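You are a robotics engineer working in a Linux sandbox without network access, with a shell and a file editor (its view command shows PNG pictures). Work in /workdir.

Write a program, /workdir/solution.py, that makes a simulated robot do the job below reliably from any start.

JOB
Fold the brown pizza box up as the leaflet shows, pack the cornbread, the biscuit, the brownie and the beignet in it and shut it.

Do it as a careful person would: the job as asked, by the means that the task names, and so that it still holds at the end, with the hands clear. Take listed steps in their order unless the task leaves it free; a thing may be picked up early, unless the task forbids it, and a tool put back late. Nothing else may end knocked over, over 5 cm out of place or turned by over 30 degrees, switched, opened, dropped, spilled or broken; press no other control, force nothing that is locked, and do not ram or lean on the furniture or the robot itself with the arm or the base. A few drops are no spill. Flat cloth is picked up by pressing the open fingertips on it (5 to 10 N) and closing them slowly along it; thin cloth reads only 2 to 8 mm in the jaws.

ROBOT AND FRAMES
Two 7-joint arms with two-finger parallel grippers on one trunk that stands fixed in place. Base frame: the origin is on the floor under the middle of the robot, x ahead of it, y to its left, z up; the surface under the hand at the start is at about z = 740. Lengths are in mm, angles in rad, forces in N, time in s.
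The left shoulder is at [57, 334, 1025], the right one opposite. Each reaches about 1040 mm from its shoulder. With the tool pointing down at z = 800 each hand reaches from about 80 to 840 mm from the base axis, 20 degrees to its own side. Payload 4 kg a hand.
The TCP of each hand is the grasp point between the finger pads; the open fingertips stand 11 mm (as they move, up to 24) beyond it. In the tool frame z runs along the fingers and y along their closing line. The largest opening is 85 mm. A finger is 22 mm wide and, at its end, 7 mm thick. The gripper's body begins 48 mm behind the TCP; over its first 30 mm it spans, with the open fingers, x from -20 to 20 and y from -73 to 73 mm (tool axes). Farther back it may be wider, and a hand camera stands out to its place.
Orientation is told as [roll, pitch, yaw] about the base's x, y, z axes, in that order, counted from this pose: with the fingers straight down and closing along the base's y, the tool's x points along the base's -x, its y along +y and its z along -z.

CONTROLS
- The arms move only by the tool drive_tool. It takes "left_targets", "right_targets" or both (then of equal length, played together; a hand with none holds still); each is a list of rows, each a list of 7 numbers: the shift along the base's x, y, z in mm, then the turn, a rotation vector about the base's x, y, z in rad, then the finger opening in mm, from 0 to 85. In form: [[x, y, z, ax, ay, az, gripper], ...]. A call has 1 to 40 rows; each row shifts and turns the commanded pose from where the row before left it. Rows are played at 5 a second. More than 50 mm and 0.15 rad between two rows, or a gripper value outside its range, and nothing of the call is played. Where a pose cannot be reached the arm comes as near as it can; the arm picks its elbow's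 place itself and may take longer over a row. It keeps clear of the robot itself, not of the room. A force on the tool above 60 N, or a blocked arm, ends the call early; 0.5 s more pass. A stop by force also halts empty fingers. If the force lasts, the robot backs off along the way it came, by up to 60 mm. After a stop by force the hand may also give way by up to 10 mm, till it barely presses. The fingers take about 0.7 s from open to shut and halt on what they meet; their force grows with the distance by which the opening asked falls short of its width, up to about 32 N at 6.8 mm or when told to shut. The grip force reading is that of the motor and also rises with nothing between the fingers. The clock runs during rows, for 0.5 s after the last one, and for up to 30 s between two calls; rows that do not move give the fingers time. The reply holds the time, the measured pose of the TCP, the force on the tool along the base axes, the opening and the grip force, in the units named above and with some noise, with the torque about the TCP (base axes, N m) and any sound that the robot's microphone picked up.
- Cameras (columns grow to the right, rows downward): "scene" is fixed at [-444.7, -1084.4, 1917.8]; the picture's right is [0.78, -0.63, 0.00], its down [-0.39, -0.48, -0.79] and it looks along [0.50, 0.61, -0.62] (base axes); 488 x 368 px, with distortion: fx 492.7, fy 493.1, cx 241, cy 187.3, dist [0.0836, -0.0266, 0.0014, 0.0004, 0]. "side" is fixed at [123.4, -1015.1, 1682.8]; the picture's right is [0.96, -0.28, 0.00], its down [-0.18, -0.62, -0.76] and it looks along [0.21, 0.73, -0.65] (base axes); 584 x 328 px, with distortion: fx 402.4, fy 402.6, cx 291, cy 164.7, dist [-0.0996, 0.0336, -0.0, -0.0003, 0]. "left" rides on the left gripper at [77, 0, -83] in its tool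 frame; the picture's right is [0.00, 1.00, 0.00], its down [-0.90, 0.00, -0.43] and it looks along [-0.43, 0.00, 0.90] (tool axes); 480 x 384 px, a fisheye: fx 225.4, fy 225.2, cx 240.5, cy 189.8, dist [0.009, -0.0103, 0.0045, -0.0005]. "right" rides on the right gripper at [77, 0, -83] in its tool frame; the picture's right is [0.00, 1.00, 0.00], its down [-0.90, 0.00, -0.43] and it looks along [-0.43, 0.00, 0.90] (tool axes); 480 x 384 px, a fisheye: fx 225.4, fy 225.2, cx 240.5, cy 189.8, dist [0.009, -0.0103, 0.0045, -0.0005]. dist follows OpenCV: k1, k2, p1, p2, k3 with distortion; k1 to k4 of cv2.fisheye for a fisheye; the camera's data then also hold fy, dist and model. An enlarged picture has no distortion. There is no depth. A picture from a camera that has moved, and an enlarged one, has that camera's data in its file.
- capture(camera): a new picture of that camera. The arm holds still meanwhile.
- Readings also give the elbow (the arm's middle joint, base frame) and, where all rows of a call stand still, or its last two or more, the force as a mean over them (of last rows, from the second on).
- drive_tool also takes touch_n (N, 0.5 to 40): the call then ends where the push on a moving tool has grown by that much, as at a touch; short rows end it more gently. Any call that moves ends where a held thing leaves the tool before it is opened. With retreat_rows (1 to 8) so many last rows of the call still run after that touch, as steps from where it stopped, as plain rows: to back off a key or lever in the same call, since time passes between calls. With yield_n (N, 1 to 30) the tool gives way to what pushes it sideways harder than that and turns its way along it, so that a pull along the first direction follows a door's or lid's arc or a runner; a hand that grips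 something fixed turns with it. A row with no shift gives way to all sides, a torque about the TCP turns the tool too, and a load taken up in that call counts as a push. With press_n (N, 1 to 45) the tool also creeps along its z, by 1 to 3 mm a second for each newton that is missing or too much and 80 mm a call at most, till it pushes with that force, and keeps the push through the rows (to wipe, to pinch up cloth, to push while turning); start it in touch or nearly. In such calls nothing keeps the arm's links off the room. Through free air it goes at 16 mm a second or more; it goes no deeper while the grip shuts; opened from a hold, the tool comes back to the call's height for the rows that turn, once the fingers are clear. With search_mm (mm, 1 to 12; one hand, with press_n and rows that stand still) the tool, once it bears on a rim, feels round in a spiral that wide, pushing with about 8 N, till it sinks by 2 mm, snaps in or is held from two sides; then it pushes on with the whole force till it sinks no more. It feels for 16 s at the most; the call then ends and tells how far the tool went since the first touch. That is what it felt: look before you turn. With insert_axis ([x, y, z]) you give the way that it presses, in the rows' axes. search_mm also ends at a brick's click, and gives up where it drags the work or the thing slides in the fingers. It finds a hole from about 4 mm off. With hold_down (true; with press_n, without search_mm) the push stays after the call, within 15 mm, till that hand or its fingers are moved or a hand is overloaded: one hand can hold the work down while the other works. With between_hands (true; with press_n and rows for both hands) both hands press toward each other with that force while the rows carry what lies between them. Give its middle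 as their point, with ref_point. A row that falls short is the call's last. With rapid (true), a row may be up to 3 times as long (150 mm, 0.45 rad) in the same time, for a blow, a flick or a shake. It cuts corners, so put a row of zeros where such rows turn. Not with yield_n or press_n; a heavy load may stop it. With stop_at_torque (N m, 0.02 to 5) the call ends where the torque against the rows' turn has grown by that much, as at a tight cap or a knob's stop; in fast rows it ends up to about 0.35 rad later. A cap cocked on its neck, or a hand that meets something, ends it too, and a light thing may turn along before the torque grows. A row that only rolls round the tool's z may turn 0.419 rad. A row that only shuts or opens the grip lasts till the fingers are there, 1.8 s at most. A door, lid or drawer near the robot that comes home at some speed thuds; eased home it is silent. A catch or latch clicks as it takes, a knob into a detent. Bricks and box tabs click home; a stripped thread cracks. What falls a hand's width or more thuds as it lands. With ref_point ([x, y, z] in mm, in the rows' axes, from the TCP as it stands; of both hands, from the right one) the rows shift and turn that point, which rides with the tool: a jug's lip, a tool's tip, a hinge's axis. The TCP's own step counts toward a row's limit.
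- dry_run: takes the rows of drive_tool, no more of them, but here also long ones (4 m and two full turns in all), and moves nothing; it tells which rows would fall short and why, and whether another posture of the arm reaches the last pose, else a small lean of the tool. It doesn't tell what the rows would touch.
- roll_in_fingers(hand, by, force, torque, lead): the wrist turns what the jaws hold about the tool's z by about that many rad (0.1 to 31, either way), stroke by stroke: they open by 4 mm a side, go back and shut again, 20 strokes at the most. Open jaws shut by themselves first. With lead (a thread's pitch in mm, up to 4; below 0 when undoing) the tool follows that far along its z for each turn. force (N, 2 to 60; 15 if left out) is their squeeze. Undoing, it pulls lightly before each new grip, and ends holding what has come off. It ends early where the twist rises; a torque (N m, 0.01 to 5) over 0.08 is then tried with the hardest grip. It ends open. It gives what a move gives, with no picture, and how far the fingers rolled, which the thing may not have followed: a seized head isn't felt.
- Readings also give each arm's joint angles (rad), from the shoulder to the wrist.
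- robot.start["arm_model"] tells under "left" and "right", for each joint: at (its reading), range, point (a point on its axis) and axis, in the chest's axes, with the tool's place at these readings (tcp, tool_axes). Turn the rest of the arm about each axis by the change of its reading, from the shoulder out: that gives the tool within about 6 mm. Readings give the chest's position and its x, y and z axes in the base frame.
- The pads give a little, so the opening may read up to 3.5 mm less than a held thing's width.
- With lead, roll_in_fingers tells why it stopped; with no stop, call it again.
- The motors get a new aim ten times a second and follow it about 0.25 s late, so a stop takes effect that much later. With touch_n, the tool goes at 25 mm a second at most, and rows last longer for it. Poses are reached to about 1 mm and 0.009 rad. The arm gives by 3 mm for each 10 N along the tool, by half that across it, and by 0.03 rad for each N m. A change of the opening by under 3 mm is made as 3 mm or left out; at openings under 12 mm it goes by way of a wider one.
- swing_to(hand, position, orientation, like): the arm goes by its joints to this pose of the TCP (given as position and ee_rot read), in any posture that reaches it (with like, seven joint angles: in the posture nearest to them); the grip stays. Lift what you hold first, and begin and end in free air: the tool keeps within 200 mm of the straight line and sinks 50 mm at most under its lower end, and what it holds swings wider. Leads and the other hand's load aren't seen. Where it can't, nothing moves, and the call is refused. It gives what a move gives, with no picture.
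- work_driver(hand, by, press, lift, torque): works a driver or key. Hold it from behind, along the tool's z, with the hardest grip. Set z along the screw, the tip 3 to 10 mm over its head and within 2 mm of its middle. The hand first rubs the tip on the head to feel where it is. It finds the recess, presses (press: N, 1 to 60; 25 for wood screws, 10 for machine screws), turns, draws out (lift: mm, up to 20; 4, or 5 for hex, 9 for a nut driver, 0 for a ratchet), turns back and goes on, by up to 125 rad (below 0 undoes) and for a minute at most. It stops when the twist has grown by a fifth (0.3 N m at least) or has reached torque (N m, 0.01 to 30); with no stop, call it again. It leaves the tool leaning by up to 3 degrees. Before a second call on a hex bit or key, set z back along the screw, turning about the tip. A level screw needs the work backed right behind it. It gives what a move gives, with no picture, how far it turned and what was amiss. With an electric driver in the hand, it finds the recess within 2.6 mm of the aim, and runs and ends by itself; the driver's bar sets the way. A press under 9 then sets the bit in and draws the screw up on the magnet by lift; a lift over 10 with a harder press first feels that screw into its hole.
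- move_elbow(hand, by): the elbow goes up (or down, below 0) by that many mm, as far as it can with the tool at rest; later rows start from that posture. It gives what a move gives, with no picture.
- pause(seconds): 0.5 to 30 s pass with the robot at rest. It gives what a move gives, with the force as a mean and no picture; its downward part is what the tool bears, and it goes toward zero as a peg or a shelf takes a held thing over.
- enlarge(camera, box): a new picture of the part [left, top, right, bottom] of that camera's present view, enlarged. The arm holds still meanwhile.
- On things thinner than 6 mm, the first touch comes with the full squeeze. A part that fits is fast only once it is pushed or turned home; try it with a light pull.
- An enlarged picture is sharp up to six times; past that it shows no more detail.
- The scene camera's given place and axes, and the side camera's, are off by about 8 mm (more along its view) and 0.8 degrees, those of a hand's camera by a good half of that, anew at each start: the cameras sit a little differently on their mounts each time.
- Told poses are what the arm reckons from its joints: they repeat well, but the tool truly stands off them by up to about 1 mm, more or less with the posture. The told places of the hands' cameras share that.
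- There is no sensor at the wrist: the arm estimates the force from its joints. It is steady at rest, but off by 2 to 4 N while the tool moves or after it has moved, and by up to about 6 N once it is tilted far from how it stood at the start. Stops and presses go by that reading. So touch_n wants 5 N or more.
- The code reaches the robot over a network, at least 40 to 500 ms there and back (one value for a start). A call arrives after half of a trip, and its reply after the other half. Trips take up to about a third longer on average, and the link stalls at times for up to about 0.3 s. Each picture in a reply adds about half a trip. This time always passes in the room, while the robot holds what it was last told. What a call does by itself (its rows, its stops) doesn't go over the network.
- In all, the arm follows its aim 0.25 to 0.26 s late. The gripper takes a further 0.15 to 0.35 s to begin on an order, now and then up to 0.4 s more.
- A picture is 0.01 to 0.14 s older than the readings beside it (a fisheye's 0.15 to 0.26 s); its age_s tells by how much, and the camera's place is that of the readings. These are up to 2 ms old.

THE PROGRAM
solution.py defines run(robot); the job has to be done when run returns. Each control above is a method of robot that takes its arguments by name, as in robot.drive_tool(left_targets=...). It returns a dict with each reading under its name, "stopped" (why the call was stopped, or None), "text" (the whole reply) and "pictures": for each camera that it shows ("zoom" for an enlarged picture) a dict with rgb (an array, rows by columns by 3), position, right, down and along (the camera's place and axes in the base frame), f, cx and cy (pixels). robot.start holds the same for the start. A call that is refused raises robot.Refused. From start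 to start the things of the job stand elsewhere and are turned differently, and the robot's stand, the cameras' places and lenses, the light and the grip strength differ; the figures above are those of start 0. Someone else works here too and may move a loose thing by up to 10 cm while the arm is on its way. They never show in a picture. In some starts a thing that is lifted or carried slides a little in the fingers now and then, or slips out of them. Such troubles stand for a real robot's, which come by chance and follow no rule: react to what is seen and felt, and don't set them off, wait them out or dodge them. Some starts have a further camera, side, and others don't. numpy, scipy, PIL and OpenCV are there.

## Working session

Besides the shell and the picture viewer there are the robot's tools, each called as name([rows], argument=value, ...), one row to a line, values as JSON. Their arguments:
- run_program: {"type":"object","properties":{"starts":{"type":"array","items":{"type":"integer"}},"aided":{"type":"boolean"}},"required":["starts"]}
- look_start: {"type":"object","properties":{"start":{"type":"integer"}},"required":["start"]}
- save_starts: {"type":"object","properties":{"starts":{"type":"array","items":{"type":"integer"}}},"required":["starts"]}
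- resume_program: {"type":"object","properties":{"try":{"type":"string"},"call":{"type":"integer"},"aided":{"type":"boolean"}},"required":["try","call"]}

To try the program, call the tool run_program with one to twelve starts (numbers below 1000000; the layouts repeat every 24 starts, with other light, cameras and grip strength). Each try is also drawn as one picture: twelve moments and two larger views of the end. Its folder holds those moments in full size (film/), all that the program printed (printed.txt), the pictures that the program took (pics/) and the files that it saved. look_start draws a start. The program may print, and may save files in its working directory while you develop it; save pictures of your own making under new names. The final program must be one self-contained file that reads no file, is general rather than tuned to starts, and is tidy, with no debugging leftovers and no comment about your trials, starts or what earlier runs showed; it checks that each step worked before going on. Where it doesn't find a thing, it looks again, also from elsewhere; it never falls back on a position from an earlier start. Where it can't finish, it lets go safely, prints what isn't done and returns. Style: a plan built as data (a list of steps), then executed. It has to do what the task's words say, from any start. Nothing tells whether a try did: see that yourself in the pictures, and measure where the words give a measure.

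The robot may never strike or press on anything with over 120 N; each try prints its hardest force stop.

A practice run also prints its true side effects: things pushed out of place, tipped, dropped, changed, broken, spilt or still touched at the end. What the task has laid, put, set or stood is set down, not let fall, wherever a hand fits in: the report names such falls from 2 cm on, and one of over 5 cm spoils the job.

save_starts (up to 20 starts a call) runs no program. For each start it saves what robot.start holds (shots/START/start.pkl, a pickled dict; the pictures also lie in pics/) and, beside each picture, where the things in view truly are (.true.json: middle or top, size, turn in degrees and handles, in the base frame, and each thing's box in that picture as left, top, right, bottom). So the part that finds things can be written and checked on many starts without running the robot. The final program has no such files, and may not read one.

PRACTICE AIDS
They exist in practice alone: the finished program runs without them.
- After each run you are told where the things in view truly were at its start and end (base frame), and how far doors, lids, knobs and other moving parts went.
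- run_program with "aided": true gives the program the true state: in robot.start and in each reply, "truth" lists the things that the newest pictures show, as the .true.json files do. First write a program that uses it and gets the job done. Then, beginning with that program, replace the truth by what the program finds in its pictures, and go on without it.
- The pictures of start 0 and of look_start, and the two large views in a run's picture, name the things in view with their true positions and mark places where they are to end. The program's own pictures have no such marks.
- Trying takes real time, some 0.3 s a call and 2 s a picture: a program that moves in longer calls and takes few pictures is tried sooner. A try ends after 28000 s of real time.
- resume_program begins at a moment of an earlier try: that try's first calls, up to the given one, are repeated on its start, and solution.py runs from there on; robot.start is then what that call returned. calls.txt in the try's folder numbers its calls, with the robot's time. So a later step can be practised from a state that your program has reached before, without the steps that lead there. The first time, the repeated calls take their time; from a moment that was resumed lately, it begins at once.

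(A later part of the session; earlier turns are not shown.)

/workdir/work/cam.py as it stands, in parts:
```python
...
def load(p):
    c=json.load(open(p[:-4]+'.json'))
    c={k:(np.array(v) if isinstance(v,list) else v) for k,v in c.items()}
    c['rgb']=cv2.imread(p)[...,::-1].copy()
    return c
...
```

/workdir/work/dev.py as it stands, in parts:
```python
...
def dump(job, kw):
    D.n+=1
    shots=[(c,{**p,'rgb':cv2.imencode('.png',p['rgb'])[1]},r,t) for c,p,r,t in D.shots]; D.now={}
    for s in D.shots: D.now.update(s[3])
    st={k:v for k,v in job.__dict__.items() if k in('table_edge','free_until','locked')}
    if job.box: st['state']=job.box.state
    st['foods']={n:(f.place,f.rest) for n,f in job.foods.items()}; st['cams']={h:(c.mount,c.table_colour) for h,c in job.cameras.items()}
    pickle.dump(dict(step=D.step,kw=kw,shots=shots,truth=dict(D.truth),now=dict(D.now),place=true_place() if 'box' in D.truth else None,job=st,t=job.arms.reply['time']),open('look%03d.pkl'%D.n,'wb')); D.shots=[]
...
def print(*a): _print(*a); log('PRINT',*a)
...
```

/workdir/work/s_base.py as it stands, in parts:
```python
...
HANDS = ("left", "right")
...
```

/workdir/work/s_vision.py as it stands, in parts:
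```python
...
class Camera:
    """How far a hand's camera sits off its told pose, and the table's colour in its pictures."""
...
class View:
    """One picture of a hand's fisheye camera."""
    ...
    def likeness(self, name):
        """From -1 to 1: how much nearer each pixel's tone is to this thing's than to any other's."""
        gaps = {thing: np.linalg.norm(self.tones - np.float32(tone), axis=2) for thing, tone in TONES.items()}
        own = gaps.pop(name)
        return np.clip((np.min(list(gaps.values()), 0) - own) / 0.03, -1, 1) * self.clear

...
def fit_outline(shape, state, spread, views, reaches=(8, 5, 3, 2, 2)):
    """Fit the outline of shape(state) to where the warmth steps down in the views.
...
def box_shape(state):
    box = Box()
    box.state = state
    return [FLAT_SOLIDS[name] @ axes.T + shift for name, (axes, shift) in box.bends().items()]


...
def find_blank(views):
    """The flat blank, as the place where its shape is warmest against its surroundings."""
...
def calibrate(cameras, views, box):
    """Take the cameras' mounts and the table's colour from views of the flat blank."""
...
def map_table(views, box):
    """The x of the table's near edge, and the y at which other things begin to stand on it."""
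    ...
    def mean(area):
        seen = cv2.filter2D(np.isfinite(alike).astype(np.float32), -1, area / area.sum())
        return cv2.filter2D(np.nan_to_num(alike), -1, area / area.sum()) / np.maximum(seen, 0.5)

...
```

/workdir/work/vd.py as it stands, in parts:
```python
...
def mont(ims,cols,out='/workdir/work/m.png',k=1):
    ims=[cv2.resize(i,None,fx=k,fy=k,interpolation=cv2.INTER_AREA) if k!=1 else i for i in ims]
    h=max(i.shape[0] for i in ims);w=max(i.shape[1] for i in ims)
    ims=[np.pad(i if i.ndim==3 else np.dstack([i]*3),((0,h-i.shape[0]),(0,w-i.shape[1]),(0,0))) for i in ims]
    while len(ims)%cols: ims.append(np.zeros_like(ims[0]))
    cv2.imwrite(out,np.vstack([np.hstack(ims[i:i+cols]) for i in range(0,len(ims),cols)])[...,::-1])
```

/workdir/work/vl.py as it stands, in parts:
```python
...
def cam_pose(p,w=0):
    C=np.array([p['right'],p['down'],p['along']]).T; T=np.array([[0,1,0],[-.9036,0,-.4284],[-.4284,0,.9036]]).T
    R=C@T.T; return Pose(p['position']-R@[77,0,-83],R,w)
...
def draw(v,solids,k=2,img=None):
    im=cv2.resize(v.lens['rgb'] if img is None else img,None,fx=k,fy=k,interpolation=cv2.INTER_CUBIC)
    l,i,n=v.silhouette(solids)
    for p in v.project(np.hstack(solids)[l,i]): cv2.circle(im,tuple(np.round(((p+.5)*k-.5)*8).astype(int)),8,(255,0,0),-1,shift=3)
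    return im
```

```bash
cd /workdir; cat work/vl.py; cat work/vd.py; cat work/res.py; cat work/dev.py; cat work/mk.sh; cat work/chk.py
```

```text
import pickle,glob,json,time
exec(open('/workdir/work/s_base.py').read()+open('/workdir/work/s_model.py').read()+open('/workdir/work/s_vision.py').read())
from vd import *
np.set_printoptions(precision=2,suppress=True,linewidth=200)
def pose_of(r,h):
    return Pose(np.array(r[h+'_position'],float),Rotation.from_euler('xyz',r[h+'_ee_rot']).as_matrix()@FINGERS_DOWN,r[h+'_gripper_width'])
def start(s):
    st=pickle.load(open(f'/workdir/shots/{s}/start.pkl','rb')); T={}
    for f in glob.glob(f'/workdir/shots/{s}/pics/*.true.json'):
        for t in json.load(open(f))['things']: T[t['name']]=t
    return st,T
def cam_pose(p,w=0):
    C=np.array([p['right'],p['down'],p['along']]).T; T=np.array([[0,1,0],[-.9036,0,-.4284],[-.4284,0,.9036]]).T
    R=C@T.T; return Pose(p['position']-R@[77,0,-83],R,w)
def views_of(d,cams): return [View(c,cams[c],p,cam_pose(p,r.get(c+'_gripper_width',0))) for c,p,r,t in d['shots']]
def true_box(d):
    b=Box(*d['place']); T=dict(d['truth'])
    for n in b.angles:
        if n in T: b.angles[n]=T[n]['now']
    return b
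def draw(v,solids,k=2,img=None):
    im=cv2.resize(v.lens['rgb'] if img is None else img,None,fx=k,fy=k,interpolation=cv2.INTER_CUBIC)
    l,i,n=v.silhouette(solids)
    for p in v.project(np.hstack(solids)[l,i]): cv2.circle(im,tuple(np.round(((p+.5)*k-.5)*8).astype(int)),8,(255,0,0),-1,shift=3)
    return im
import pickle,glob,cv2,numpy as np
def loadlook(f):
    d=pickle.load(open(f,'rb'))
    for c,p,r,t in d['shots']: p['rgb']=cv2.imdecode(p['rgb'],1)
    return d
def looks(run): return sorted(glob.glob(f'/workdir/runs/{run}/look*.pkl'))
def mont(ims,cols,out='/workdir/work/m.png',k=1):
    ims=[cv2.resize(i,None,fx=k,fy=k,interpolation=cv2.INTER_AREA) if k!=1 else i for i in ims]
    h=max(i.shape[0] for i in ims);w=max(i.shape[1] for i in ims)
    ims=[np.pad(i if i.ndim==3 else np.dstack([i]*3),((0,h-i.shape[0]),(0,w-i.shape[1]),(0,0))) for i in ims]
    while len(ims)%cols: ims.append(np.zeros_like(ims[0]))
    cv2.imwrite(out,np.vstack([np.hstack(ims[i:i+cols]) for i in range(0,len(ims),cols)])[...,::-1])
# usage: res.py RUN STEP [last] [extra cfg] [extra.py] : build solution.py to resume RUN at the start of plan step STEP; prints the call number
import sys,re,pickle,subprocess,numpy as np
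run,step=sys.argv[1],int(sys.argv[2]); last=int(sys.argv[3]) if len(sys.argv)>3 else 99
L=open(f'/workdir/runs/{run}/log.txt').read().split('\n'); i=next(k for k,l in enumerate(L) if l.startswith(f'===== {step} '))
n=[int(l.split()[1]) for l in L[:i] if l.startswith(('LOOK','FOOD'))][-1]
import os; n=int(os.environ.get('LOOK',n))
d=pickle.load(open(f'/workdir/runs/{run}/look{n:03d}.pkl','rb'))
def plain(o):
    if isinstance(o,dict): return {k:plain(v) for k,v in o.items()}
    if isinstance(o,(list,tuple,np.ndarray)): return [plain(v) for v in o]
    return o if isinstance(o,(bool,str,type(None))) else bool(o) if isinstance(o,np.bool_) else round(float(o),2)
C=[l.split() for l in open(f'/workdir/runs/{run}/calls.txt') if l[0].isdigit()]
call=max(int(c[0]) for c in C if c[3].startswith('drive') and float(c[1])<=d['t']+.06)
cfg=f"dict(first={step},last={last},job={plain(d['job'])},{sys.argv[4] if len(sys.argv)>4 else ''})"
subprocess.run(['/workdir/work/mk.sh',cfg,*sys.argv[5:]]); print('resume',run,'call',call,'t',d['t'])


# ================= DEV ONLY =================
import sys, pickle, traceback, time as _time
np.set_printoptions(precision=1, suppress=True, linewidth=220)
LOG = open('log.txt', 'w')
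_print=print
def log(*a): _print(*a, file=LOG, flush=True)
TN = {'right side':'near wall','left side':'far wall','right front ear':'near front ear','left front ear':'far front ear','right back ear':'near back ear','left back ear':'far back ear',
      'right lid wing':'near wing','left lid wing':'far wing','lid flap':'flap','brown pizza box':'box'}
AB = {'near wall':'NW','far wall':'FW','near front ear':'nfe','far front ear':'ffe','near back ear':'nbe','far back ear':'fbe','near wing':'nwg','far wing':'fwg','flap':'flap','front wall':'FR','wall top':'WT','inner wall':'IW','back wall':'BW','lid':'lid'}
class D: truth={}; now={}; seen={}; job=None; n=0; shots=[]; step=''
class Spy:
    def __init__(s, r): s.r=r; s.start=r.start; s.Refused=r.Refused; s.take(r.start)
    def take(s, r):
        if 'truth' in r:
            D.now={}
            for t in r['truth']:
                n=t['name'].replace('brown pizza box ',''); D.now[TN.get(n,n)]=t
            D.truth.update(D.now)
        return r
    def __getattr__(s, k):
        f=getattr(s.r,k)
        def g(**kw):
            r=s.take(f(**kw))
            if k=='capture': D.shots.append((kw['camera'],r['pictures'][kw['camera']],{q:r[q] for q in r if q.startswith(('left_','right_','time'))},dict(D.now)))
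            return r
        return g
def true_place():
    b=D.truth['box']; c=np.array(b['centre'][:2],float); yaw=b['yaw']%360-180
    A=[(0,0)];P=[c]
    for n in ('near wall','far wall','front wall','back wall'):
        if n in D.now: A.append(PANELS[n].hinge);P.append(D.now[n]['pivot'][:2])
    A=np.array(A,float);P=np.array(P);a=A-A.mean(0);p=P-P.mean(0)
    if len(A)>3 and b['tilt']<2:
        y=np.degrees(np.arctan2((a[:,0]*p[:,1]-a[:,1]*p[:,0]).sum(),(a*p).sum()))
        yaw=float(np.clip(y,yaw-.5,yaw+.5)); c=P.mean(0)-turn(Z,yaw)[:2,:2]@A.mean(0)
    return np.array([*c,yaw])
def changes():
    A={AB[n]:round(t['now']) for n,t in D.now.items() if n in AB}
    if 'box' in D.now: b=D.now['box']; A['box']=(*[round(x) for x in b['centre']],round(b['yaw']%360-180),b['tilt'])
    for n in FOODS:
        if n in D.now: A[n[:4]]=(*[round(x) for x in D.now[n]['centre']],D.now[n]['tilt'])
    o=' '.join(f"{n}{a}".replace(' ','') for n,a in sorted(A.items()) if D.seen.get(n,0)!=a); D.seen.update(A); return o
def report(arms, hands, aims=None):
    r=arms.reply; box=D.job.box or Frame(); v=lambda a,f='%.0f':','.join(f%x for x in a)
    fr=sys._getframe(1); names=[]
    while fr:
        if fr.f_code.co_name not in('follow','_follow_','_wait_','report','run','carry_out','<module>','<lambda>') and fr.f_code.co_filename==report.__code__.co_filename: names.append(f'{fr.f_code.co_name}:{fr.f_lineno}')
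        fr=fr.f_back
    std=('time','position','ee_rot','ft_force','wrist_torque','gripper_width','grasp_force','joint angles','elbow','chest','joints allow','mean force','stops so far')
    ex=[l for l in r['text'].split('\n') if l and not any(k in l.split(':')[0] for k in std)]
    o=[]
    for h in hands:
        m=arms.measured(h); tip=box.local(m.position+m.axes[:,2]*tip_length(m.opening))
        e=(m.position-aims[h].position)@box.axes if aims else None
        o.append(f"{h[0]}[{v(tip)}] F[{v(arms.force(h)@box.axes)}] w{m.opening:.0f}/{r[h+'_grasp_force']:.0f}"+(f" e[{v(e)}]" if aims and np.abs(e).max()>2.5 else ''))
    log(' t%.0f'%r['time'],names[0].split(':')[0][:3] if len(names)>1 else '',names[min(1,len(names)-1)] if names[0].split(':')[0] in('travel','press','set_opening') else names[0],*o,'|',changes(),*['!'+e[:200] for e in ex])
_follow=Arms.follow
def _follow_(s, step=40, still=0, touch=None, **paths):
    aims={h:(p if isinstance(p,Pose) else p[-1]) for h,p in paths.items()}
    n=max(1 if isinstance(p,Pose) else len(p) for p in paths.values()); k=CFG.get('fine')
    if k and n>k+1:
        for i in range(0,n,k): _follow_(s,step,still*(i+k>=n),touch,**{h:p[i:i+k] for h,p in paths.items()}); log('     ',elbows(D.job),*[np.array(s.reply[h+'_joint angles']) for h in paths],'Fo',s.force(OTHER[list(paths)[0]]))
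        return
    try: _follow(s,step,still,touch,**paths)
    finally: report(s,list(paths),aims)
Arms.follow=_follow_
_wait=Arms.wait
def _wait_(s,seconds): _wait(s,seconds); report(s,HANDS if seconds>1 else ['left'])
Arms.wait=_wait_
def dump(job, kw):
    D.n+=1
    shots=[(c,{**p,'rgb':cv2.imencode('.png',p['rgb'])[1]},r,t) for c,p,r,t in D.shots]; D.now={}
    for s in D.shots: D.now.update(s[3])
    st={k:v for k,v in job.__dict__.items() if k in('table_edge','free_until','locked')}
    if job.box: st['state']=job.box.state
    st['foods']={n:(f.place,f.rest) for n,f in job.foods.items()}; st['cams']={h:(c.mount,c.table_colour) for h,c in job.cameras.items()}
    pickle.dump(dict(step=D.step,kw=kw,shots=shots,truth=dict(D.truth),now=dict(D.now),place=true_place() if 'box' in D.truth else None,job=st,t=job.arms.reply['time']),open('look%03d.pkl'%D.n,'wb')); D.shots=[]
def elbows(job):
    r=job.arms.reply
    return ' '.join(f"{h[0]}E{np.round(r[h+'_elbow']).astype(int).tolist()} j1 {r[h+'_joint angles'][0]:.1f} j7 {r[h+'_joint angles'][6]:.1f}".replace(', ',',') for h in HANDS)
_look=Job.look
def look(job, unsure=(), hands=HANDS):
    try: return _look(job,unsure,hands)
    finally:
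        dump(job,dict(unsure=list(unsure))); b=job.box
        log('LOOK',D.n,b.place,'err',b.place-true_place() if 'box' in D.now else '',*[f"{AB[n]}={b.angles[n]:.0f}" for n in unsure],elbows(job),changes())
Job.look=look
_lf=Job.look_at_food
def look_at_food(job, view=None):
    seen=_lf(job,view); dump(job,dict(food=seen))
    log('FOOD',D.n,*[f"{n[:4]}{job.foods[n].place}r{job.foods[n].rest:.0f}"+(f"e{job.foods[n].place[:2]-D.now[n]['centre'][:2]}" if n in D.now else '') for n in seen],changes())
    if view: log('TABLE',job.table_edge,job.free_until,job.box.place,*[c.mount for c in job.cameras.values()])
    return seen
Job.look_at_food=look_at_food
_st=still_there
def still_there(job,name,tolerance,**k):
    f=None
    try: f=_st(job,name,tolerance,**k); return f
    finally:
        dump(job,dict(still=name)); log('FOOD',D.n,'still',f and (f.place-job.foods[name].place,f.place[:2]-D.now[name]['centre'][:2] if name in D.now else ''),changes())
_ih=in_hand
def in_hand(job,name):
    global seen_mean
    sm=seen_mean; v=[]
    def seen_mean(x): v.append((sm(x),np.isfinite(x).mean())); return v[-1][0]
    try: r=_ih(job,name)
    finally: seen_mean=sm
    dump(job,dict(hand=name)); log('FOOD',D.n,'hand %s %.2f %.2f'%(name,*v[0]),D.now.get(name,{}).get('centre'),changes()); return r
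_cg=choose_grip
def choose_grip(job,food):
    g=_cg(job,food); log('GRIP',g); return g
def print(*a): _print(*a); log('PRINT',*a)
_carry=carry_out
def carry_out(job, step, refused):
    D.step=step.title; log('=====',D.titles.index(step.title),step.title,'t%.1f'%job.arms.reply['time'],'real %.0f'%(_time.time()-D.t0))
    ok=_carry(job,step,refused); log('  ->',ok,job.box and {AB[n]:round(a) for n,a in job.box.angles.items() if abs(a)>2}); return ok
_init=Job.__init__
def init(job, robot):
    D.job=job; _init(job,robot)
    st=CFG.get('job')
    if st:
        for h in HANDS:
            job.arms.aim[h]=job.arms.aim[h]._replace(opening=0 if job.arms.aim[h].opening<2 else job.arms.aim[h].opening)
            job.cameras[h].mount[:],job.cameras[h].table_colour=st['cams'][h][0],np.array(st['cams'][h][1])
        job.box=Box(); job.box.state=np.array(st['state']); job.table_edge,job.free_until,job.locked=st['table_edge'],st['free_until'],st['locked']
        for n,(p,r) in st['foods'].items(): f=job.foods[n]=Food(n,0,0); f.place=np.array(p); f.rest=r
Job.__init__=init
_run=run
def run(robot):
    D.t0=_time.time()
    global PLAN
    D.titles=[s.title for s in PLAN]; PLAN=PLAN[CFG.get('first',0):CFG.get('last',99)]
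    try: _run(Spy(robot))
    except SystemExit: pass
    except Exception: log(traceback.format_exc()); _print(traceback.format_exc()[-300:])
if CFG.get('tries'):
    _carry=lambda job,step,refused,_c=_carry: _c(job,step._replace(is_done=lambda j,n=[0]: (n.__setitem__(0,n[0]+1), step.is_done(j) or (n[0]>=CFG['tries'] and (log('GIVE UP'),sys.exit())))[1]),refused)
#!/bin/bash
# usage: mk.sh final | mk.sh "dict(truth=1)" [extra.py]
cd /workdir/work
P="s_base.py s_model.py $(ls s_vision.py 2>/dev/null) s_skills.py s_plan.py"
if [ "$1" = final ]; then cat $P > ../solution.py; else (cat $P; echo "CFG=$1"; cat dev.py $2) > ../solution.py; fi
python3 -m py_compile ../solution.py && rm -rf ../__pycache__
# montage: per start, the last left picture before the lid is shut and the very last one
import sys,glob,cv2,numpy as np
T=[]
for d in sorted(glob.glob('/workdir/runs/%s_start*'%sys.argv[1]),key=lambda d:int(d.split('start')[1])):
    L=sorted(glob.glob(d+'/pics/*_left.png')); a,b=cv2.imread(L[-3]),cv2.imread(L[-1])
    t=np.hstack([cv2.resize(x[60:340,90:390],(240,224),interpolation=cv2.INTER_AREA) for x in (a,b)])
    cv2.putText(t,d.split('start')[1],(4,18),0,.6,(0,255,255),2); T.append(t)
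while len(T)%3: T.append(T[0]*0)
cv2.imwrite('/workdir/work/m.png',np.vstack([np.hstack(T[i:i+3]) for i in range(0,len(T),3)]))
```

```bash
cd /workdir; ls runs/066_start131/pics/*.png | awk -F/ '{print $4}' | awk -F_ '$1>=425 && $1<=500' | tr '\n' ' '; cat runs/066_start131/pics/450*.json 2>/dev/null | head -50; ls runs/066_start131/film; 
python3 - <<'E'
import cv2,glob,numpy as np
fs=[f for f in sorted(glob.glob('/workdir/runs/066_start131/pics/*_left.png')) if 445<=int(f.split('/')[-1][:3])<=495]
T=[]
for f in fs:
    i=cv2.imread(f); cv2.putText(i,f.split('/')[-1][:3],(4,22),0,.8,(0,255,255),2); T.append(i)
while len(T)%4: T.append(T[0]*0)
cv2.imwrite('/workdir/work/m.png',np.vstack([np.hstack(T[i:i+4]) for i in range(0,len(T),4)]))
print(len(fs))
E
```

```text
427_left.png 429_left.png 430_right.png 432_left.png 439_left.png 440_right.png 441_left.png 443_left.png 445_left.png 449_left.png 462_left.png 463_right.png 465_left.png 467_left.png 470_left.png 480_left.png 482_left.png 483_right.png 485_left.png 492_left.png 493_right.png 494_left.png 496_left.png 498_left.png 500_left.png 00_0s.png
01_39s.png
02_79s.png
03_116s.png
04_174s.png
05_249s.png
06_314s.png
07_443s.png
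08_612s.png
09_756s.png
10_884s.png
11_1033s.png
11
```

View /workdir/work/m.png

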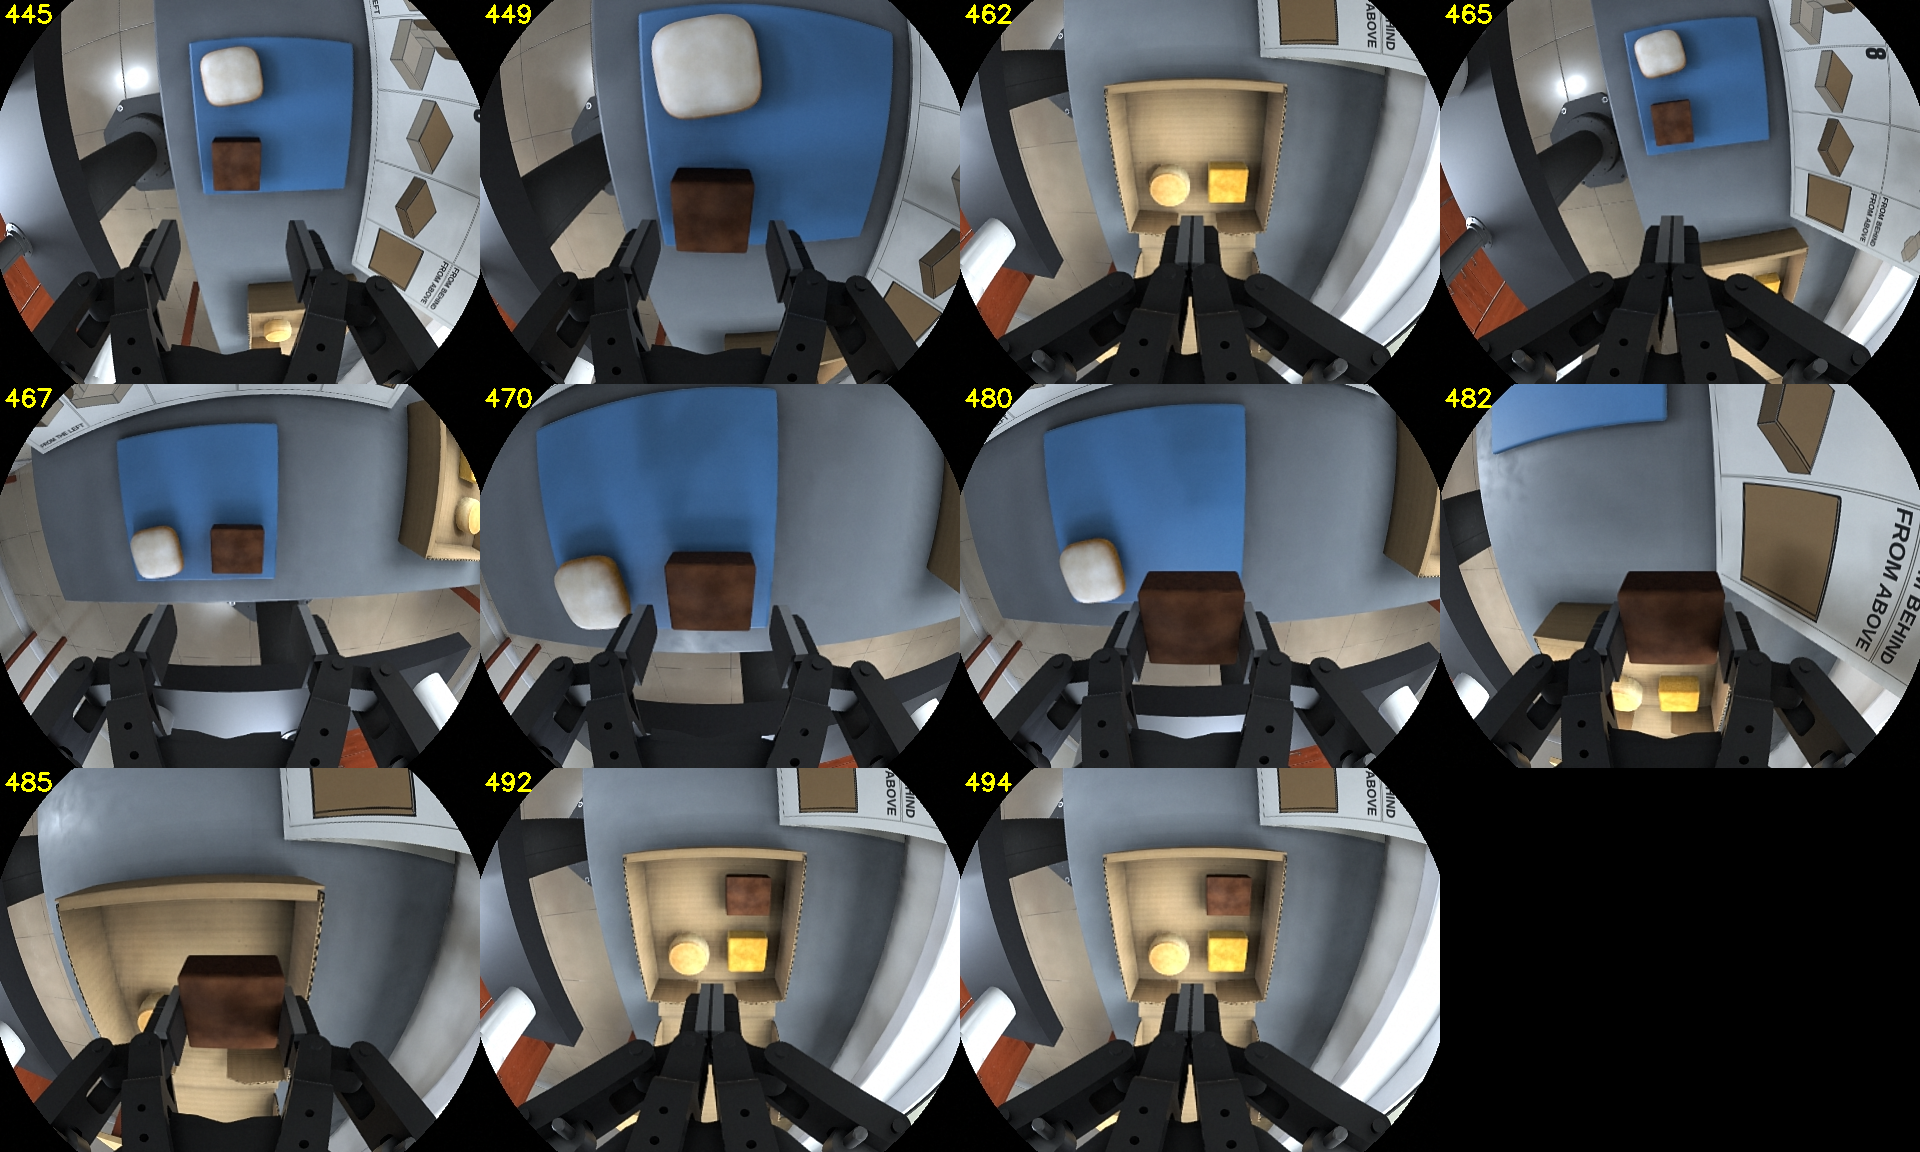

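```bash
cd /workdir; cat > work/pm.py <<'E'
import cv2,glob,numpy as np,sys
run,a,b=sys.argv[1],int(sys.argv[2]),int(sys.argv[3]); which=sys.argv[4] if len(sys.argv)>4 else 'left'; k=float(sys.argv[5]) if len(sys.argv)>5 else .8
fs=[f for f in sorted(glob.glob(f'/workdir/runs/{run}/pics/*_{which}.png')) if a<=int(f.split('/')[-1][:3])<=b]
T=[]
for f in fs:
    i=cv2.imread(f); cv2.putText(i,f.split('/')[-1][:5],(4,22),0,.8,(0,255,255),2); T.append(cv2.resize(i,None,fx=k,fy=k,interpolation=cv2.INTER_AREA))
while len(T)%4: T.append(T[0]*0)
cv2.imwrite('/workdir/work/m.png',np.vstack([np.hstack(T[i:i+4]) for i in range(0,len(T),4)]))
print(len(fs))
E
python3 work/pm.py 066_start131 496 536; cat runs/066_start131/pics/500_left.json
```

```text
12
{"position": [503.8, 160.3, 1038.5], "right": [0.9849, -0.173, 0.0021], "down": [-0.157, -0.8886, 0.431], "along": [-0.0727, -0.4248, -0.9024], "f": 225.4, "cx": 240.5, "cy": 189.8, "fy": 225.2, "dist": [0.009, -0.0103, 0.0045, -0.0005], "model": "fisheye", "age_s": 0.178}
```

View /workdir/work/m.png

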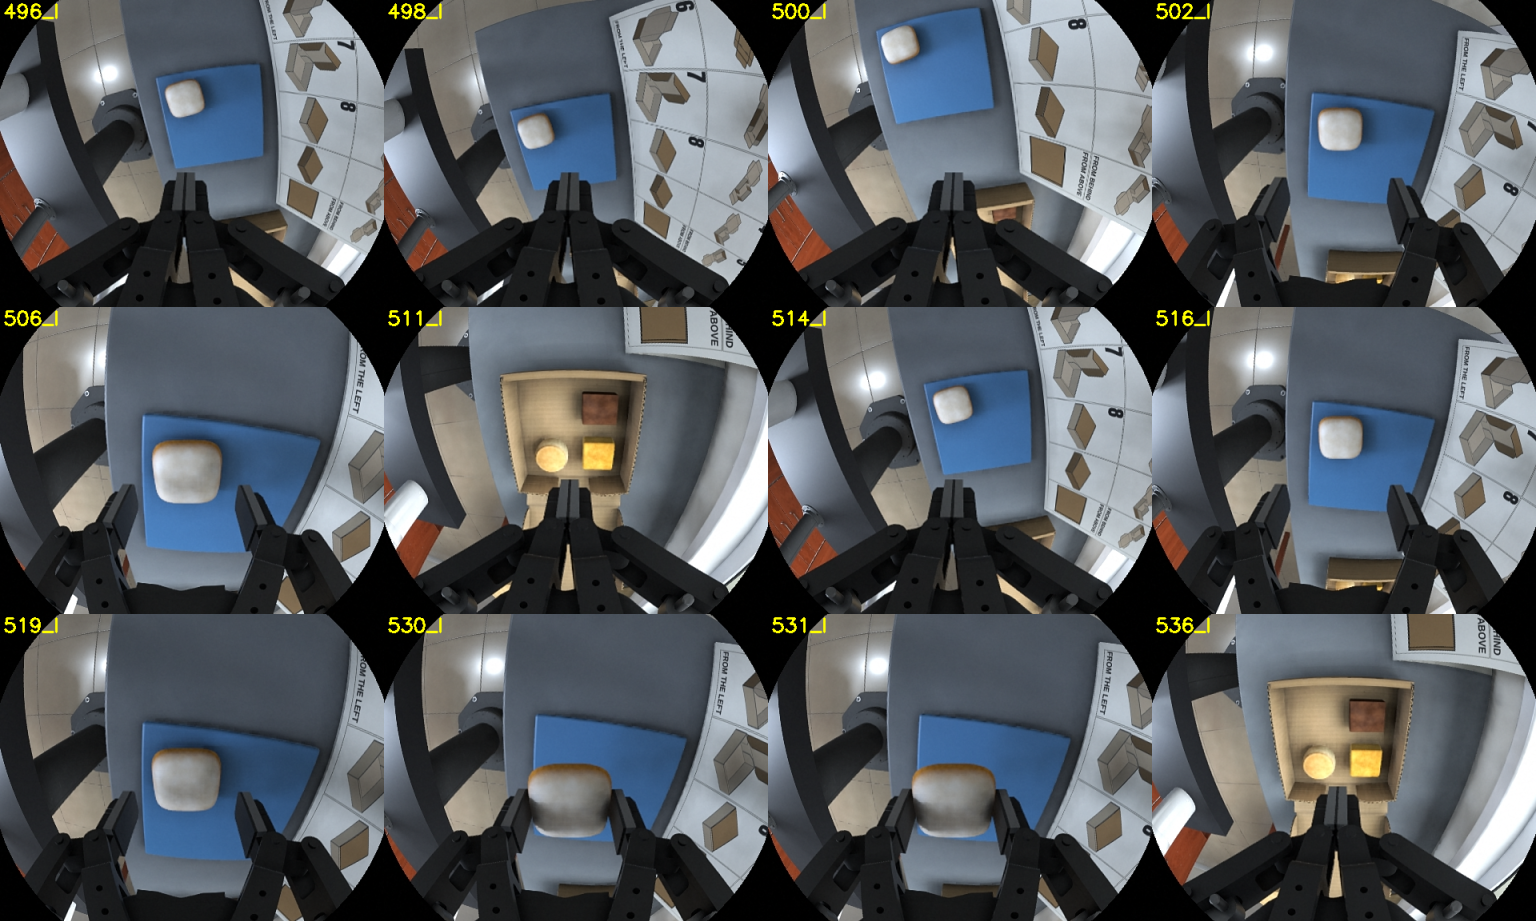

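```bash
cd /workdir/work; cat > w1.py <<'E'
from vl import *
def pic(f):
    p=json.load(open(f[:-4]+'.json')); p={k:(np.array(v) if isinstance(v,list) else v) for k,v in p.items()}
    p['rgb']=cv2.imread(f)[...,::-1].copy(); return p
def files(run): return [f for f in sorted(glob.glob(f'/workdir/runs/{run}/pics/*.png')) if not f.split('/')[-1].startswith('000') and f.endswith(('left.png','right.png'))]
def view(f,cams,w=0):
    h='left' if f.endswith('left.png') else 'right'; p=pic(f); return View(h,cams[h],p,cam_pose(p,w))
def survey_of(run,k=0):
    cams={h:Camera() for h in HANDS}; F=files(run)[8*k:8*k+8]
    views=[view(f,cams) for f in F]; box=find_blank(views[:4]); return cams,views,box
E
cat > w2.py <<'E'
from w1 import *
for k in range(8):
    cams,views,box=survey_of('066_start124',k); b0=box.place.copy()
    spread = np.r_[20, 20, 5, np.zeros(len(box.angles)), [5, 5, 5, 0.5, 0.5, 0.5] * 2]
    box.state, sh = fit_outline(box_shape, box.state, spread, views, (12, 8, 5, 3, 2, 2))
    R=[fit_outline(box_shape, box.state, spread[:3], [v]) for v in views]
    print(k,b0,box.place,'%.2f'%sh,np.array([r[1] for r in R]),np.array([np.abs(r[0]-box.state).max() for r in R]))
    if k==0: mont([draw(v,box_shape(box.state),1) for v in views],4)
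E
python3 w2.py
```

```text
0 [ 322. -234.   -2.] [ 319.61 -231.42   -1.07] 0.77 [0.67 0.79 0.95 1.   0.68 0.76 0.68 0.71] [0.09 0.24 0.08 0.07 0.11 4.12 0.16 0.14]
1 [ 322. -234.   -2.] [ 319.49 -231.22   -1.06] 0.77 [0.71 0.79 0.96 0.99 0.67 0.76 0.68 0.71] [0.1  0.16 0.16 0.14 0.28 4.02 0.21 0.42]
2 [ 322. -234.   -2.] [ 319.49 -231.3    -1.06] 0.77 [0.74 0.78 0.98 0.99 0.68 0.76 0.69 0.71] [0.15 0.18 0.14 0.03 0.17 4.21 0.18 0.29]
3 [ 322. -234.   -2.] [ 319.36 -231.55   -1.08] 0.76 [0.66 0.8  0.94 1.   0.66 0.74 0.68 0.72] [0.24 0.19 0.09 0.11 0.21 4.52 0.19 0.3 ]
4 [ 322. -234.   -2.] [ 319.61 -231.43   -1.13] 0.77 [0.7  0.78 0.97 1.   0.65 0.75 0.68 0.71] [0.08 0.23 0.29 0.18 0.16 4.37 0.26 0.24]
5 [ 322. -234.   -2.] [ 319.48 -231.41   -1.03] 0.77 [0.74 0.78 0.99 0.99 0.67 0.77 0.68 0.71] [0.25 0.21 0.51 0.05 0.23 4.28 0.09 0.23]
6 [ 322. -234.   -2.] [ 318.63 -232.6    -1.18] 0.76 [0.66 0.8  0.96 1.   0.79 0.77 0.93 0.7 ] [0.21 0.06 0.38 0.32 1.85 4.34 0.2  2.64]
7 [ 322. -234.   -2.] [ 319.24 -231.66   -1.04] 0.77 [0.71 0.79 0.96 1.   0.67 0.77 0.68 0.7 ] [0.33 0.31 0.17 0.03 0.34 3.93 0.24 0.45]
```

View /workdir/work/m.png

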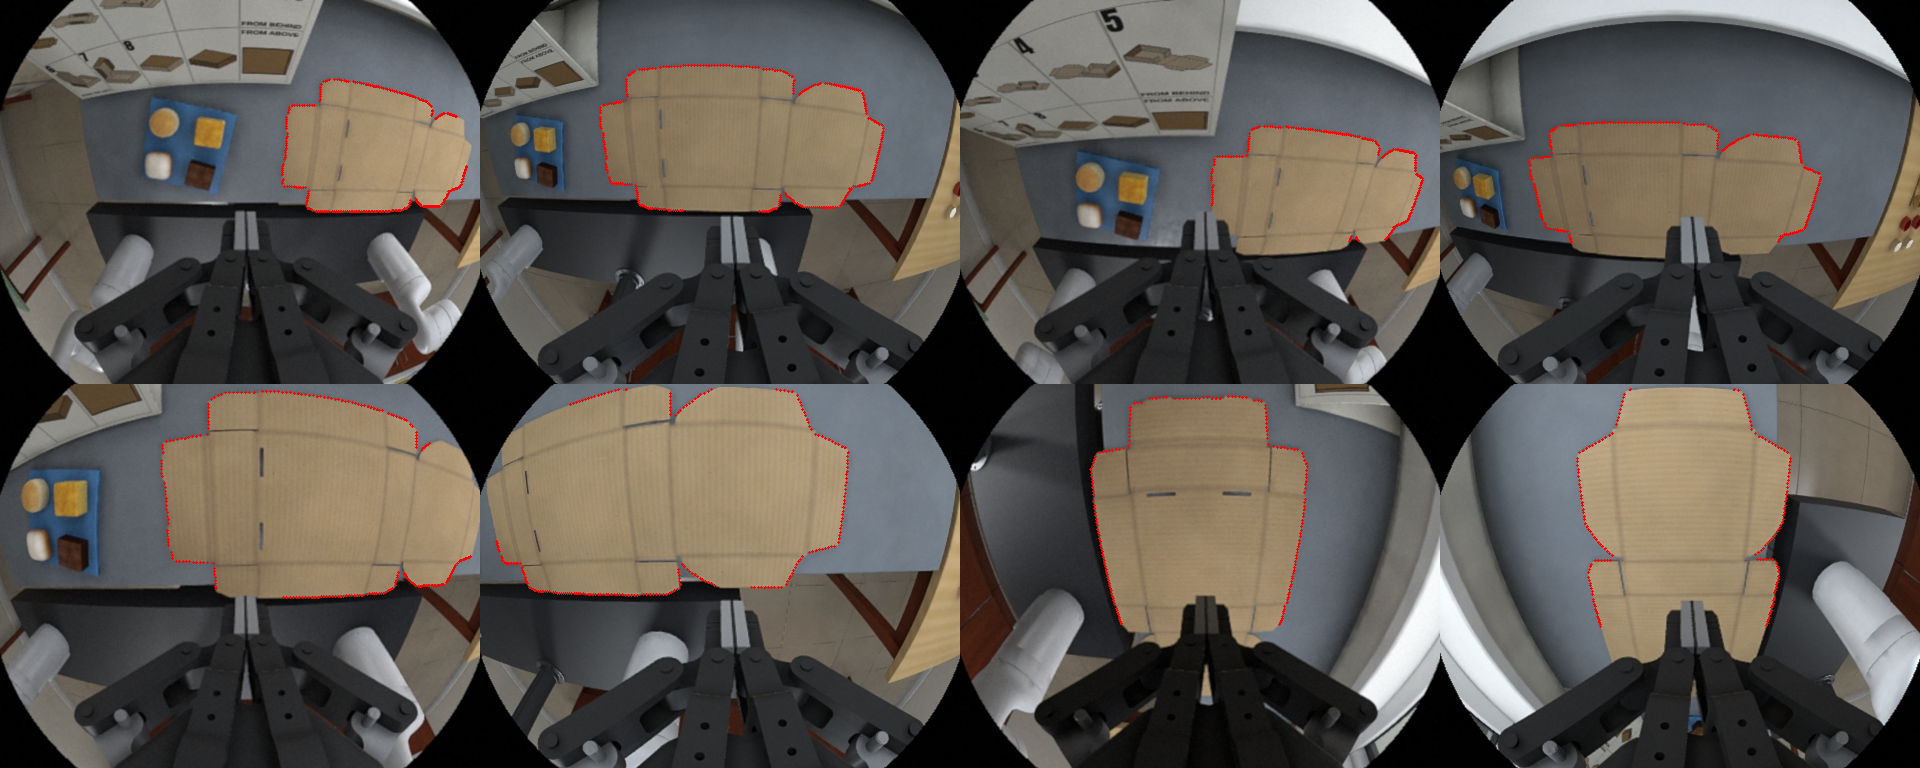

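```bash
cd /workdir/work; cat > w3.py <<'E'
from w1 import *
import sys
from multiprocessing import Pool
def cal(s):
    run=f'066_start{s}'
    cams,views,box=survey_of(run,7 if s==124 else 0)
    try: calibrate(cams,views,box)
    except Trouble as t: print(s,t)
    edge,free=map_table(views[:6],box)
    return s,(cams,edge,free,box.state)
if __name__=='__main__':
    R=dict(Pool(6).map(cal,range(122,134))); pickle.dump({s:({h:(c.mount,c.table_colour) for h,c in r[0].items()},*r[1:]) for s,r in R.items()},open('cal66.pkl','wb'))
    for s,r in R.items(): print(s,r[0]['left'].table_colour,r[1],r[2],r[3][:3])
E
time python3 w3.py; nproc; cat >> w1.py <<'E'
def cams_of(s):
    C,edge,free,state=pickle.load(open('/workdir/work/cal66.pkl','rb'))[s]; cams={h:Camera() for h in HANDS}
    for h in HANDS: cams[h].mount[:],cams[h].table_colour=C[h]
    return cams,edge
E
cat > w4.py <<'E'
from w1 import *
cams,edge=cams_of(131); P='/workdir/runs/066_start131/pics/'
ims=[]
for n,px,w in ((496,(232,124),0),(498,(190,165),0),(500,(165,55),0),(502,(235,162),66),(506,(233,207),66),(519,(233,207),66),(530,(232,240),52)):
    v=view(P+f'{n}_left.png',cams,w); x,y=px
    print(n,v.rgb[y-8:y+8,x-8:x+8].mean((0,1)),v.tones[y-8:y+8,x-8:x+8].mean((0,1))*100, 'table',v.rgb[20:40,225:245].mean((0,1)),v.tones[20:40,225:245].mean((0,1))*100)
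    ims.append(((v.likeness('beignet')+1)*127).astype(np.uint8))
mont(ims,4,k=.7)
E
python3 w4.py
```

```text
122 [ 87.7   94.29 102.75] 207.41492738873495 26.863804697486103 [ 433.41 -233.14   -5.58]
123 [103.93 113.04 126.17] 248.38965835434044 71.63393025683561 [ 474.39 -191.37   -4.36]
124 [ 96.44 101.87 108.63] 198.2394564847076 -22.66146785740341 [ 319.24 -231.66   -1.04]
125 [100.43 107.4  111.04] 201.89056188797565 23.43057221382344 [ 343.89 -197.57   17.31]
126 [112.01 117.48 117.83] 249.05417222916287 -21.189671747758496 [ 523.05 -257.19   -3.4 ]
127 [92.51 93.79 96.89] 201.22644376966093 82.87671525438469 [ 382.23 -174.12   27.35]
128 [99.21 93.81 90.31] 248.70500103807672 136.66458042245273 [ 492.71 -123.34   -9.38]
129 [ 92.04  99.55 105.32] 297.5560474160412 58.779384269679895 [ 463.56 -234.22  -25.25]
130 [ 94.75 102.05 106.72] 300.51890075921466 -15.208043387532712 [ 445.52 -263.21   -2.06]
131 [144.72 158.55 171.24] 348.0107063593026 -45.064022937600186 [ 538.01 -242.06   13.67]
132 [ 96.59  99.99 108.77] 300.5821425393625 26.63512217190626 [ 496.58 -209.36  -26.01]
133 [111.39 110.08 114.22] 251.32799693470037 28.680241638477924 [ 453.33 -252.32   -4.77]
2
496 [180.53 182.09 180.85] [ 5.26 -0.27  1.06] table [75.59 83.87 94.32] [-1.59 -1.27 -4.61]
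498 [175.82 177.05 175.03] [ 5.45 -0.15  0.83] table [73.78 81.74 91.7 ] [-1.47 -1.23 -4.8 ]
500 [198.25 200.05 198.88] [ 5.26 -0.28  1.77] table [ 55.09  90.84 133.39] [-20.72  -1.07  -4.05]
502 [187.44 189.01 188.13] [ 5.21 -0.38  1.35] table [78.94 87.3  98.31] [-1.54 -1.48 -4.32]
506 [174.86 176.62 176.07] [ 5.1  -0.35  0.83] table [ 81.16  89.92 101.26] [-1.6  -1.4  -4.11]
519 [147.46 148.99 148.63] [ 5.01 -0.37 -0.45] table [67.45 74.85 84.74] [-1.77 -1.55 -5.41]
530 [132.72 133.43 132.29] [ 5.35 -0.35 -1.3 ] table [74.29 82.3  92.99] [-1.68 -1.56 -4.73]
real	0m8.757s
user	0m15.460s
sys	0m0.997s
```

View /workdir/work/m.png

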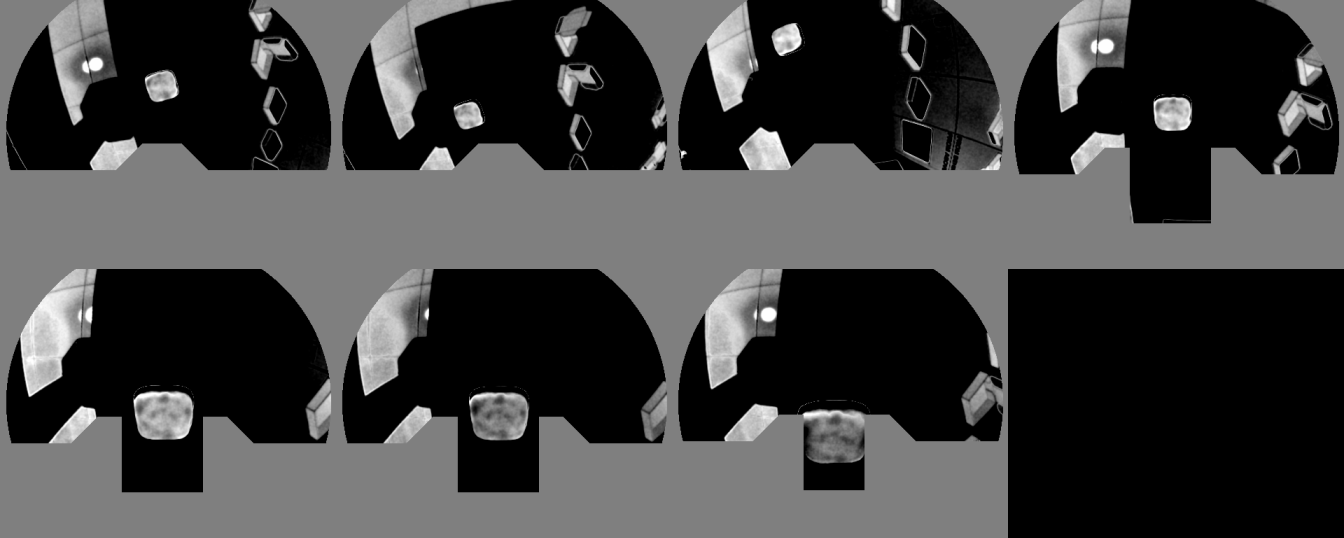

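```bash
cd /workdir; cat runs/066_start126/printed.txt | cut -c1-220; sed -n '530,660p' runs/066_start126/calls.txt | awk '{printf "%s:%s:%s ", $1,$2,substr($4,1,3)} END {print ""}'; ls runs/066_start126/pics/*.png | awk -F/ '{print $4}' | awk -F_ '$1>=540' | tr '\n' ' '; ls runs/066_start126/film
```

```text
pack the cornbread: the fingers do not feel the cornbread
pack the beignet: the beignet is no longer in sight
pack the beignet: the fingers do not feel the beignet
pack the beignet: the beignet is not in the hand
pack the beignet: stopped in row 4 (left hand): the force on the tool changed by as much as was asked; the commanded pose now lies on the row's line, as far along as the tool got
shut the lid: stopped in row 5 (right hand): the force on the tool passed its limit at 61 N (the readings are from after the stop); the commanded pose is now the measured one
shut the lid: stopped in row 5 (right hand): the force on the tool passed its limit at 65 N (the readings are from after the stop); the commanded pose is now the measured one
shut the lid: stopped in row 5 (right hand): the force on the tool passed its limit at 61 N (the readings are from after the stop); the commanded pose is now the measured one
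shut the lid: stopped in row 4 (right hand): the force on the tool passed its limit at 60 N (the readings are from after the stop); the commanded pose is now the measured one
shut the lid: stopped in row 5 (right hand): the force on the tool passed its limit at 62 N (the readings are from after the stop); the commanded pose is now the measured one
shut the lid: stopped in row 4 (right hand): the force on the tool passed its limit at 62 N (the readings are from after the stop); the commanded pose is now the measured one
Not done: shut the lid
530:864.3:dri 531:864.4:cap 532:864.6:cap 533:864.9:cap 534:867.8:dri 535:867.9:cap 536:868.1:cap 537:870.1:dri 538:871.7:dri 539:872.9:dri 540:877.0:dri 541:879.6:dri 542:882.5:dri 543:884.0:dri 544:887.0:dri 545:889.2:dri 546:891.2:dri 547:892.6:dri 548:901.2:pau 549:904.7:dri 550:905.7:dri 551:908.1:dri 552:908.2:cap 553:908.4:cap 554:910.7:dri 555:910.8:cap 556:911.0:cap 557:913.5:dri 558:913.7:cap 559:913.8:cap 560:915.9:dri 561:917.5:dri 562:918.7:dri 563:922.7:dri 564:925.3:dri 565:928.2:dri 566:929.6:dri 567:932.4:dri 568:934.7:dri 569:936.7:dri 570:938.2:dri 571:946.8:pau 572:950.2:dri 573:951.2:dri 574:953.6:dri 575:953.8:cap 576:953.9:cap 577:955.8:dri 578:955.9:cap 579:956.1:cap 580:958.6:dri 581:958.7:cap 582:958.9:cap 583:960.9:dri 584:962.5:dri 585:963.8:dri 586:967.0:dri 587:970.6:dri 588:974.6:dri 589:977.4:dri 590:979.0:dri 591:982.0:dri 592:983.5:dri 593:984.9:dri 594:986.5:dri 595:987.5:dri 596:988.5:dri 597:990.9:dri 598:991.1:cap 599:991.3:cap 600:993.8:dri 601:994.0:cap 602:994.1:cap 603:996.1:dri 604:997.8:dri 605:999.0:dri 606:1002.2:dri 607:1005.8:dri 608:1009.8:dri 609:1012.6:dri 610:1014.3:dri 611:1017.3:dri 612:1018.9:dri 613:1020.8:dri 614:1022.4:dri 615:1024.2:dri 616:1025.2:dri 617:1027.6:dri 618:1027.7:cap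 619:1027.9:cap 620:1030.3:dri 621:1030.4:cap 622:1030.6:cap 623:1032.6:dri 624:1034.2:dri 625:1035.3:dri 626:1038.5:dri 627:1042.1:dri 628:1046.1:dri 629:1048.9:dri 630:1050.6:dri 631:1053.7:dri 632:1055.2:dri 633:1057.0:dri 634:1058.6:dri 635:1059.6:dri 636:1060.6:dri 637:1063.0:dri 638:1063.2:cap 639:1063.3:cap 640:1065.7:dri 641:1065.8:cap 642:1066.0:cap 643:1068.7:dri 644:1070.3:dri 645:1071.3:dri 646:1072.1:dri 647:1075.5:dri 648:1079.1:dri 649:1083.1:dri 650:1086.0:dri 651:1087.7:dri 652:1091.2:dri 653:1092.6:dri 654:1094.5:dri 655:1096.1:dri 656:1097.1:dri 657:1098.1:dri 658:1100.5:dri 659:1100.7:cap 660:1100.8:cap 
549_left.png 551_left.png 552_right.png 555_left.png 556_left.png 561_left.png 562_right.png 564_left.png 566_left.png 568_left.png 570_left.png 573_left.png 581_left.png 582_right.png 585_left.png 586_right.png 587_left.png 589_left.png 590_right.png 607_left.png 608_right.png 610_left.png 611_right.png 613_left.png 614_right.png 631_left.png 632_right.png 634_left.png 635_right.png 637_left.png 638_right.png 654_left.png 655_right.png 657_left.png 658_right.png 675_left.png 676_right.png 678_left.png 679_right.png 696_left.png 697_right.png 699_left.png 700_right.png 717_left.png 718_right.png 720_left.png 721_right.png 738_left.png 739_right.png 741_left.png 742_right.png 759_left.png 760_right.png 00_0s.png
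01_39s.png
02_90s.png
03_128s.png
04_179s.png
05_262s.png
06_404s.png
07_558s.png
08_694s.png
09_816s.png
10_1006s.png
11_1175s.png
```

```bash
cd /workdir; python3 - <<'E'
import cv2,numpy as np
P='/workdir/runs/066_start126/pics/'
N=['587_left','589_left','590_right','607_left','608_right','610_left','611_right','613_left','614_right','631_left','632_right','635_right','637_left','638_right','654_left','655_right']
T=[]
for n in N:
    i=cv2.imread(P+n+'.png'); cv2.putText(i,n[:5],(4,22),0,.8,(0,255,255),2); T.append(cv2.resize(i,None,fx=.9,fy=.9,interpolation=cv2.INTER_AREA))
cv2.imwrite('/workdir/work/m.png',np.vstack([np.hstack(T[i:i+4]) for i in range(0,len(T),4)]))
E
```

```text
(no output)
```

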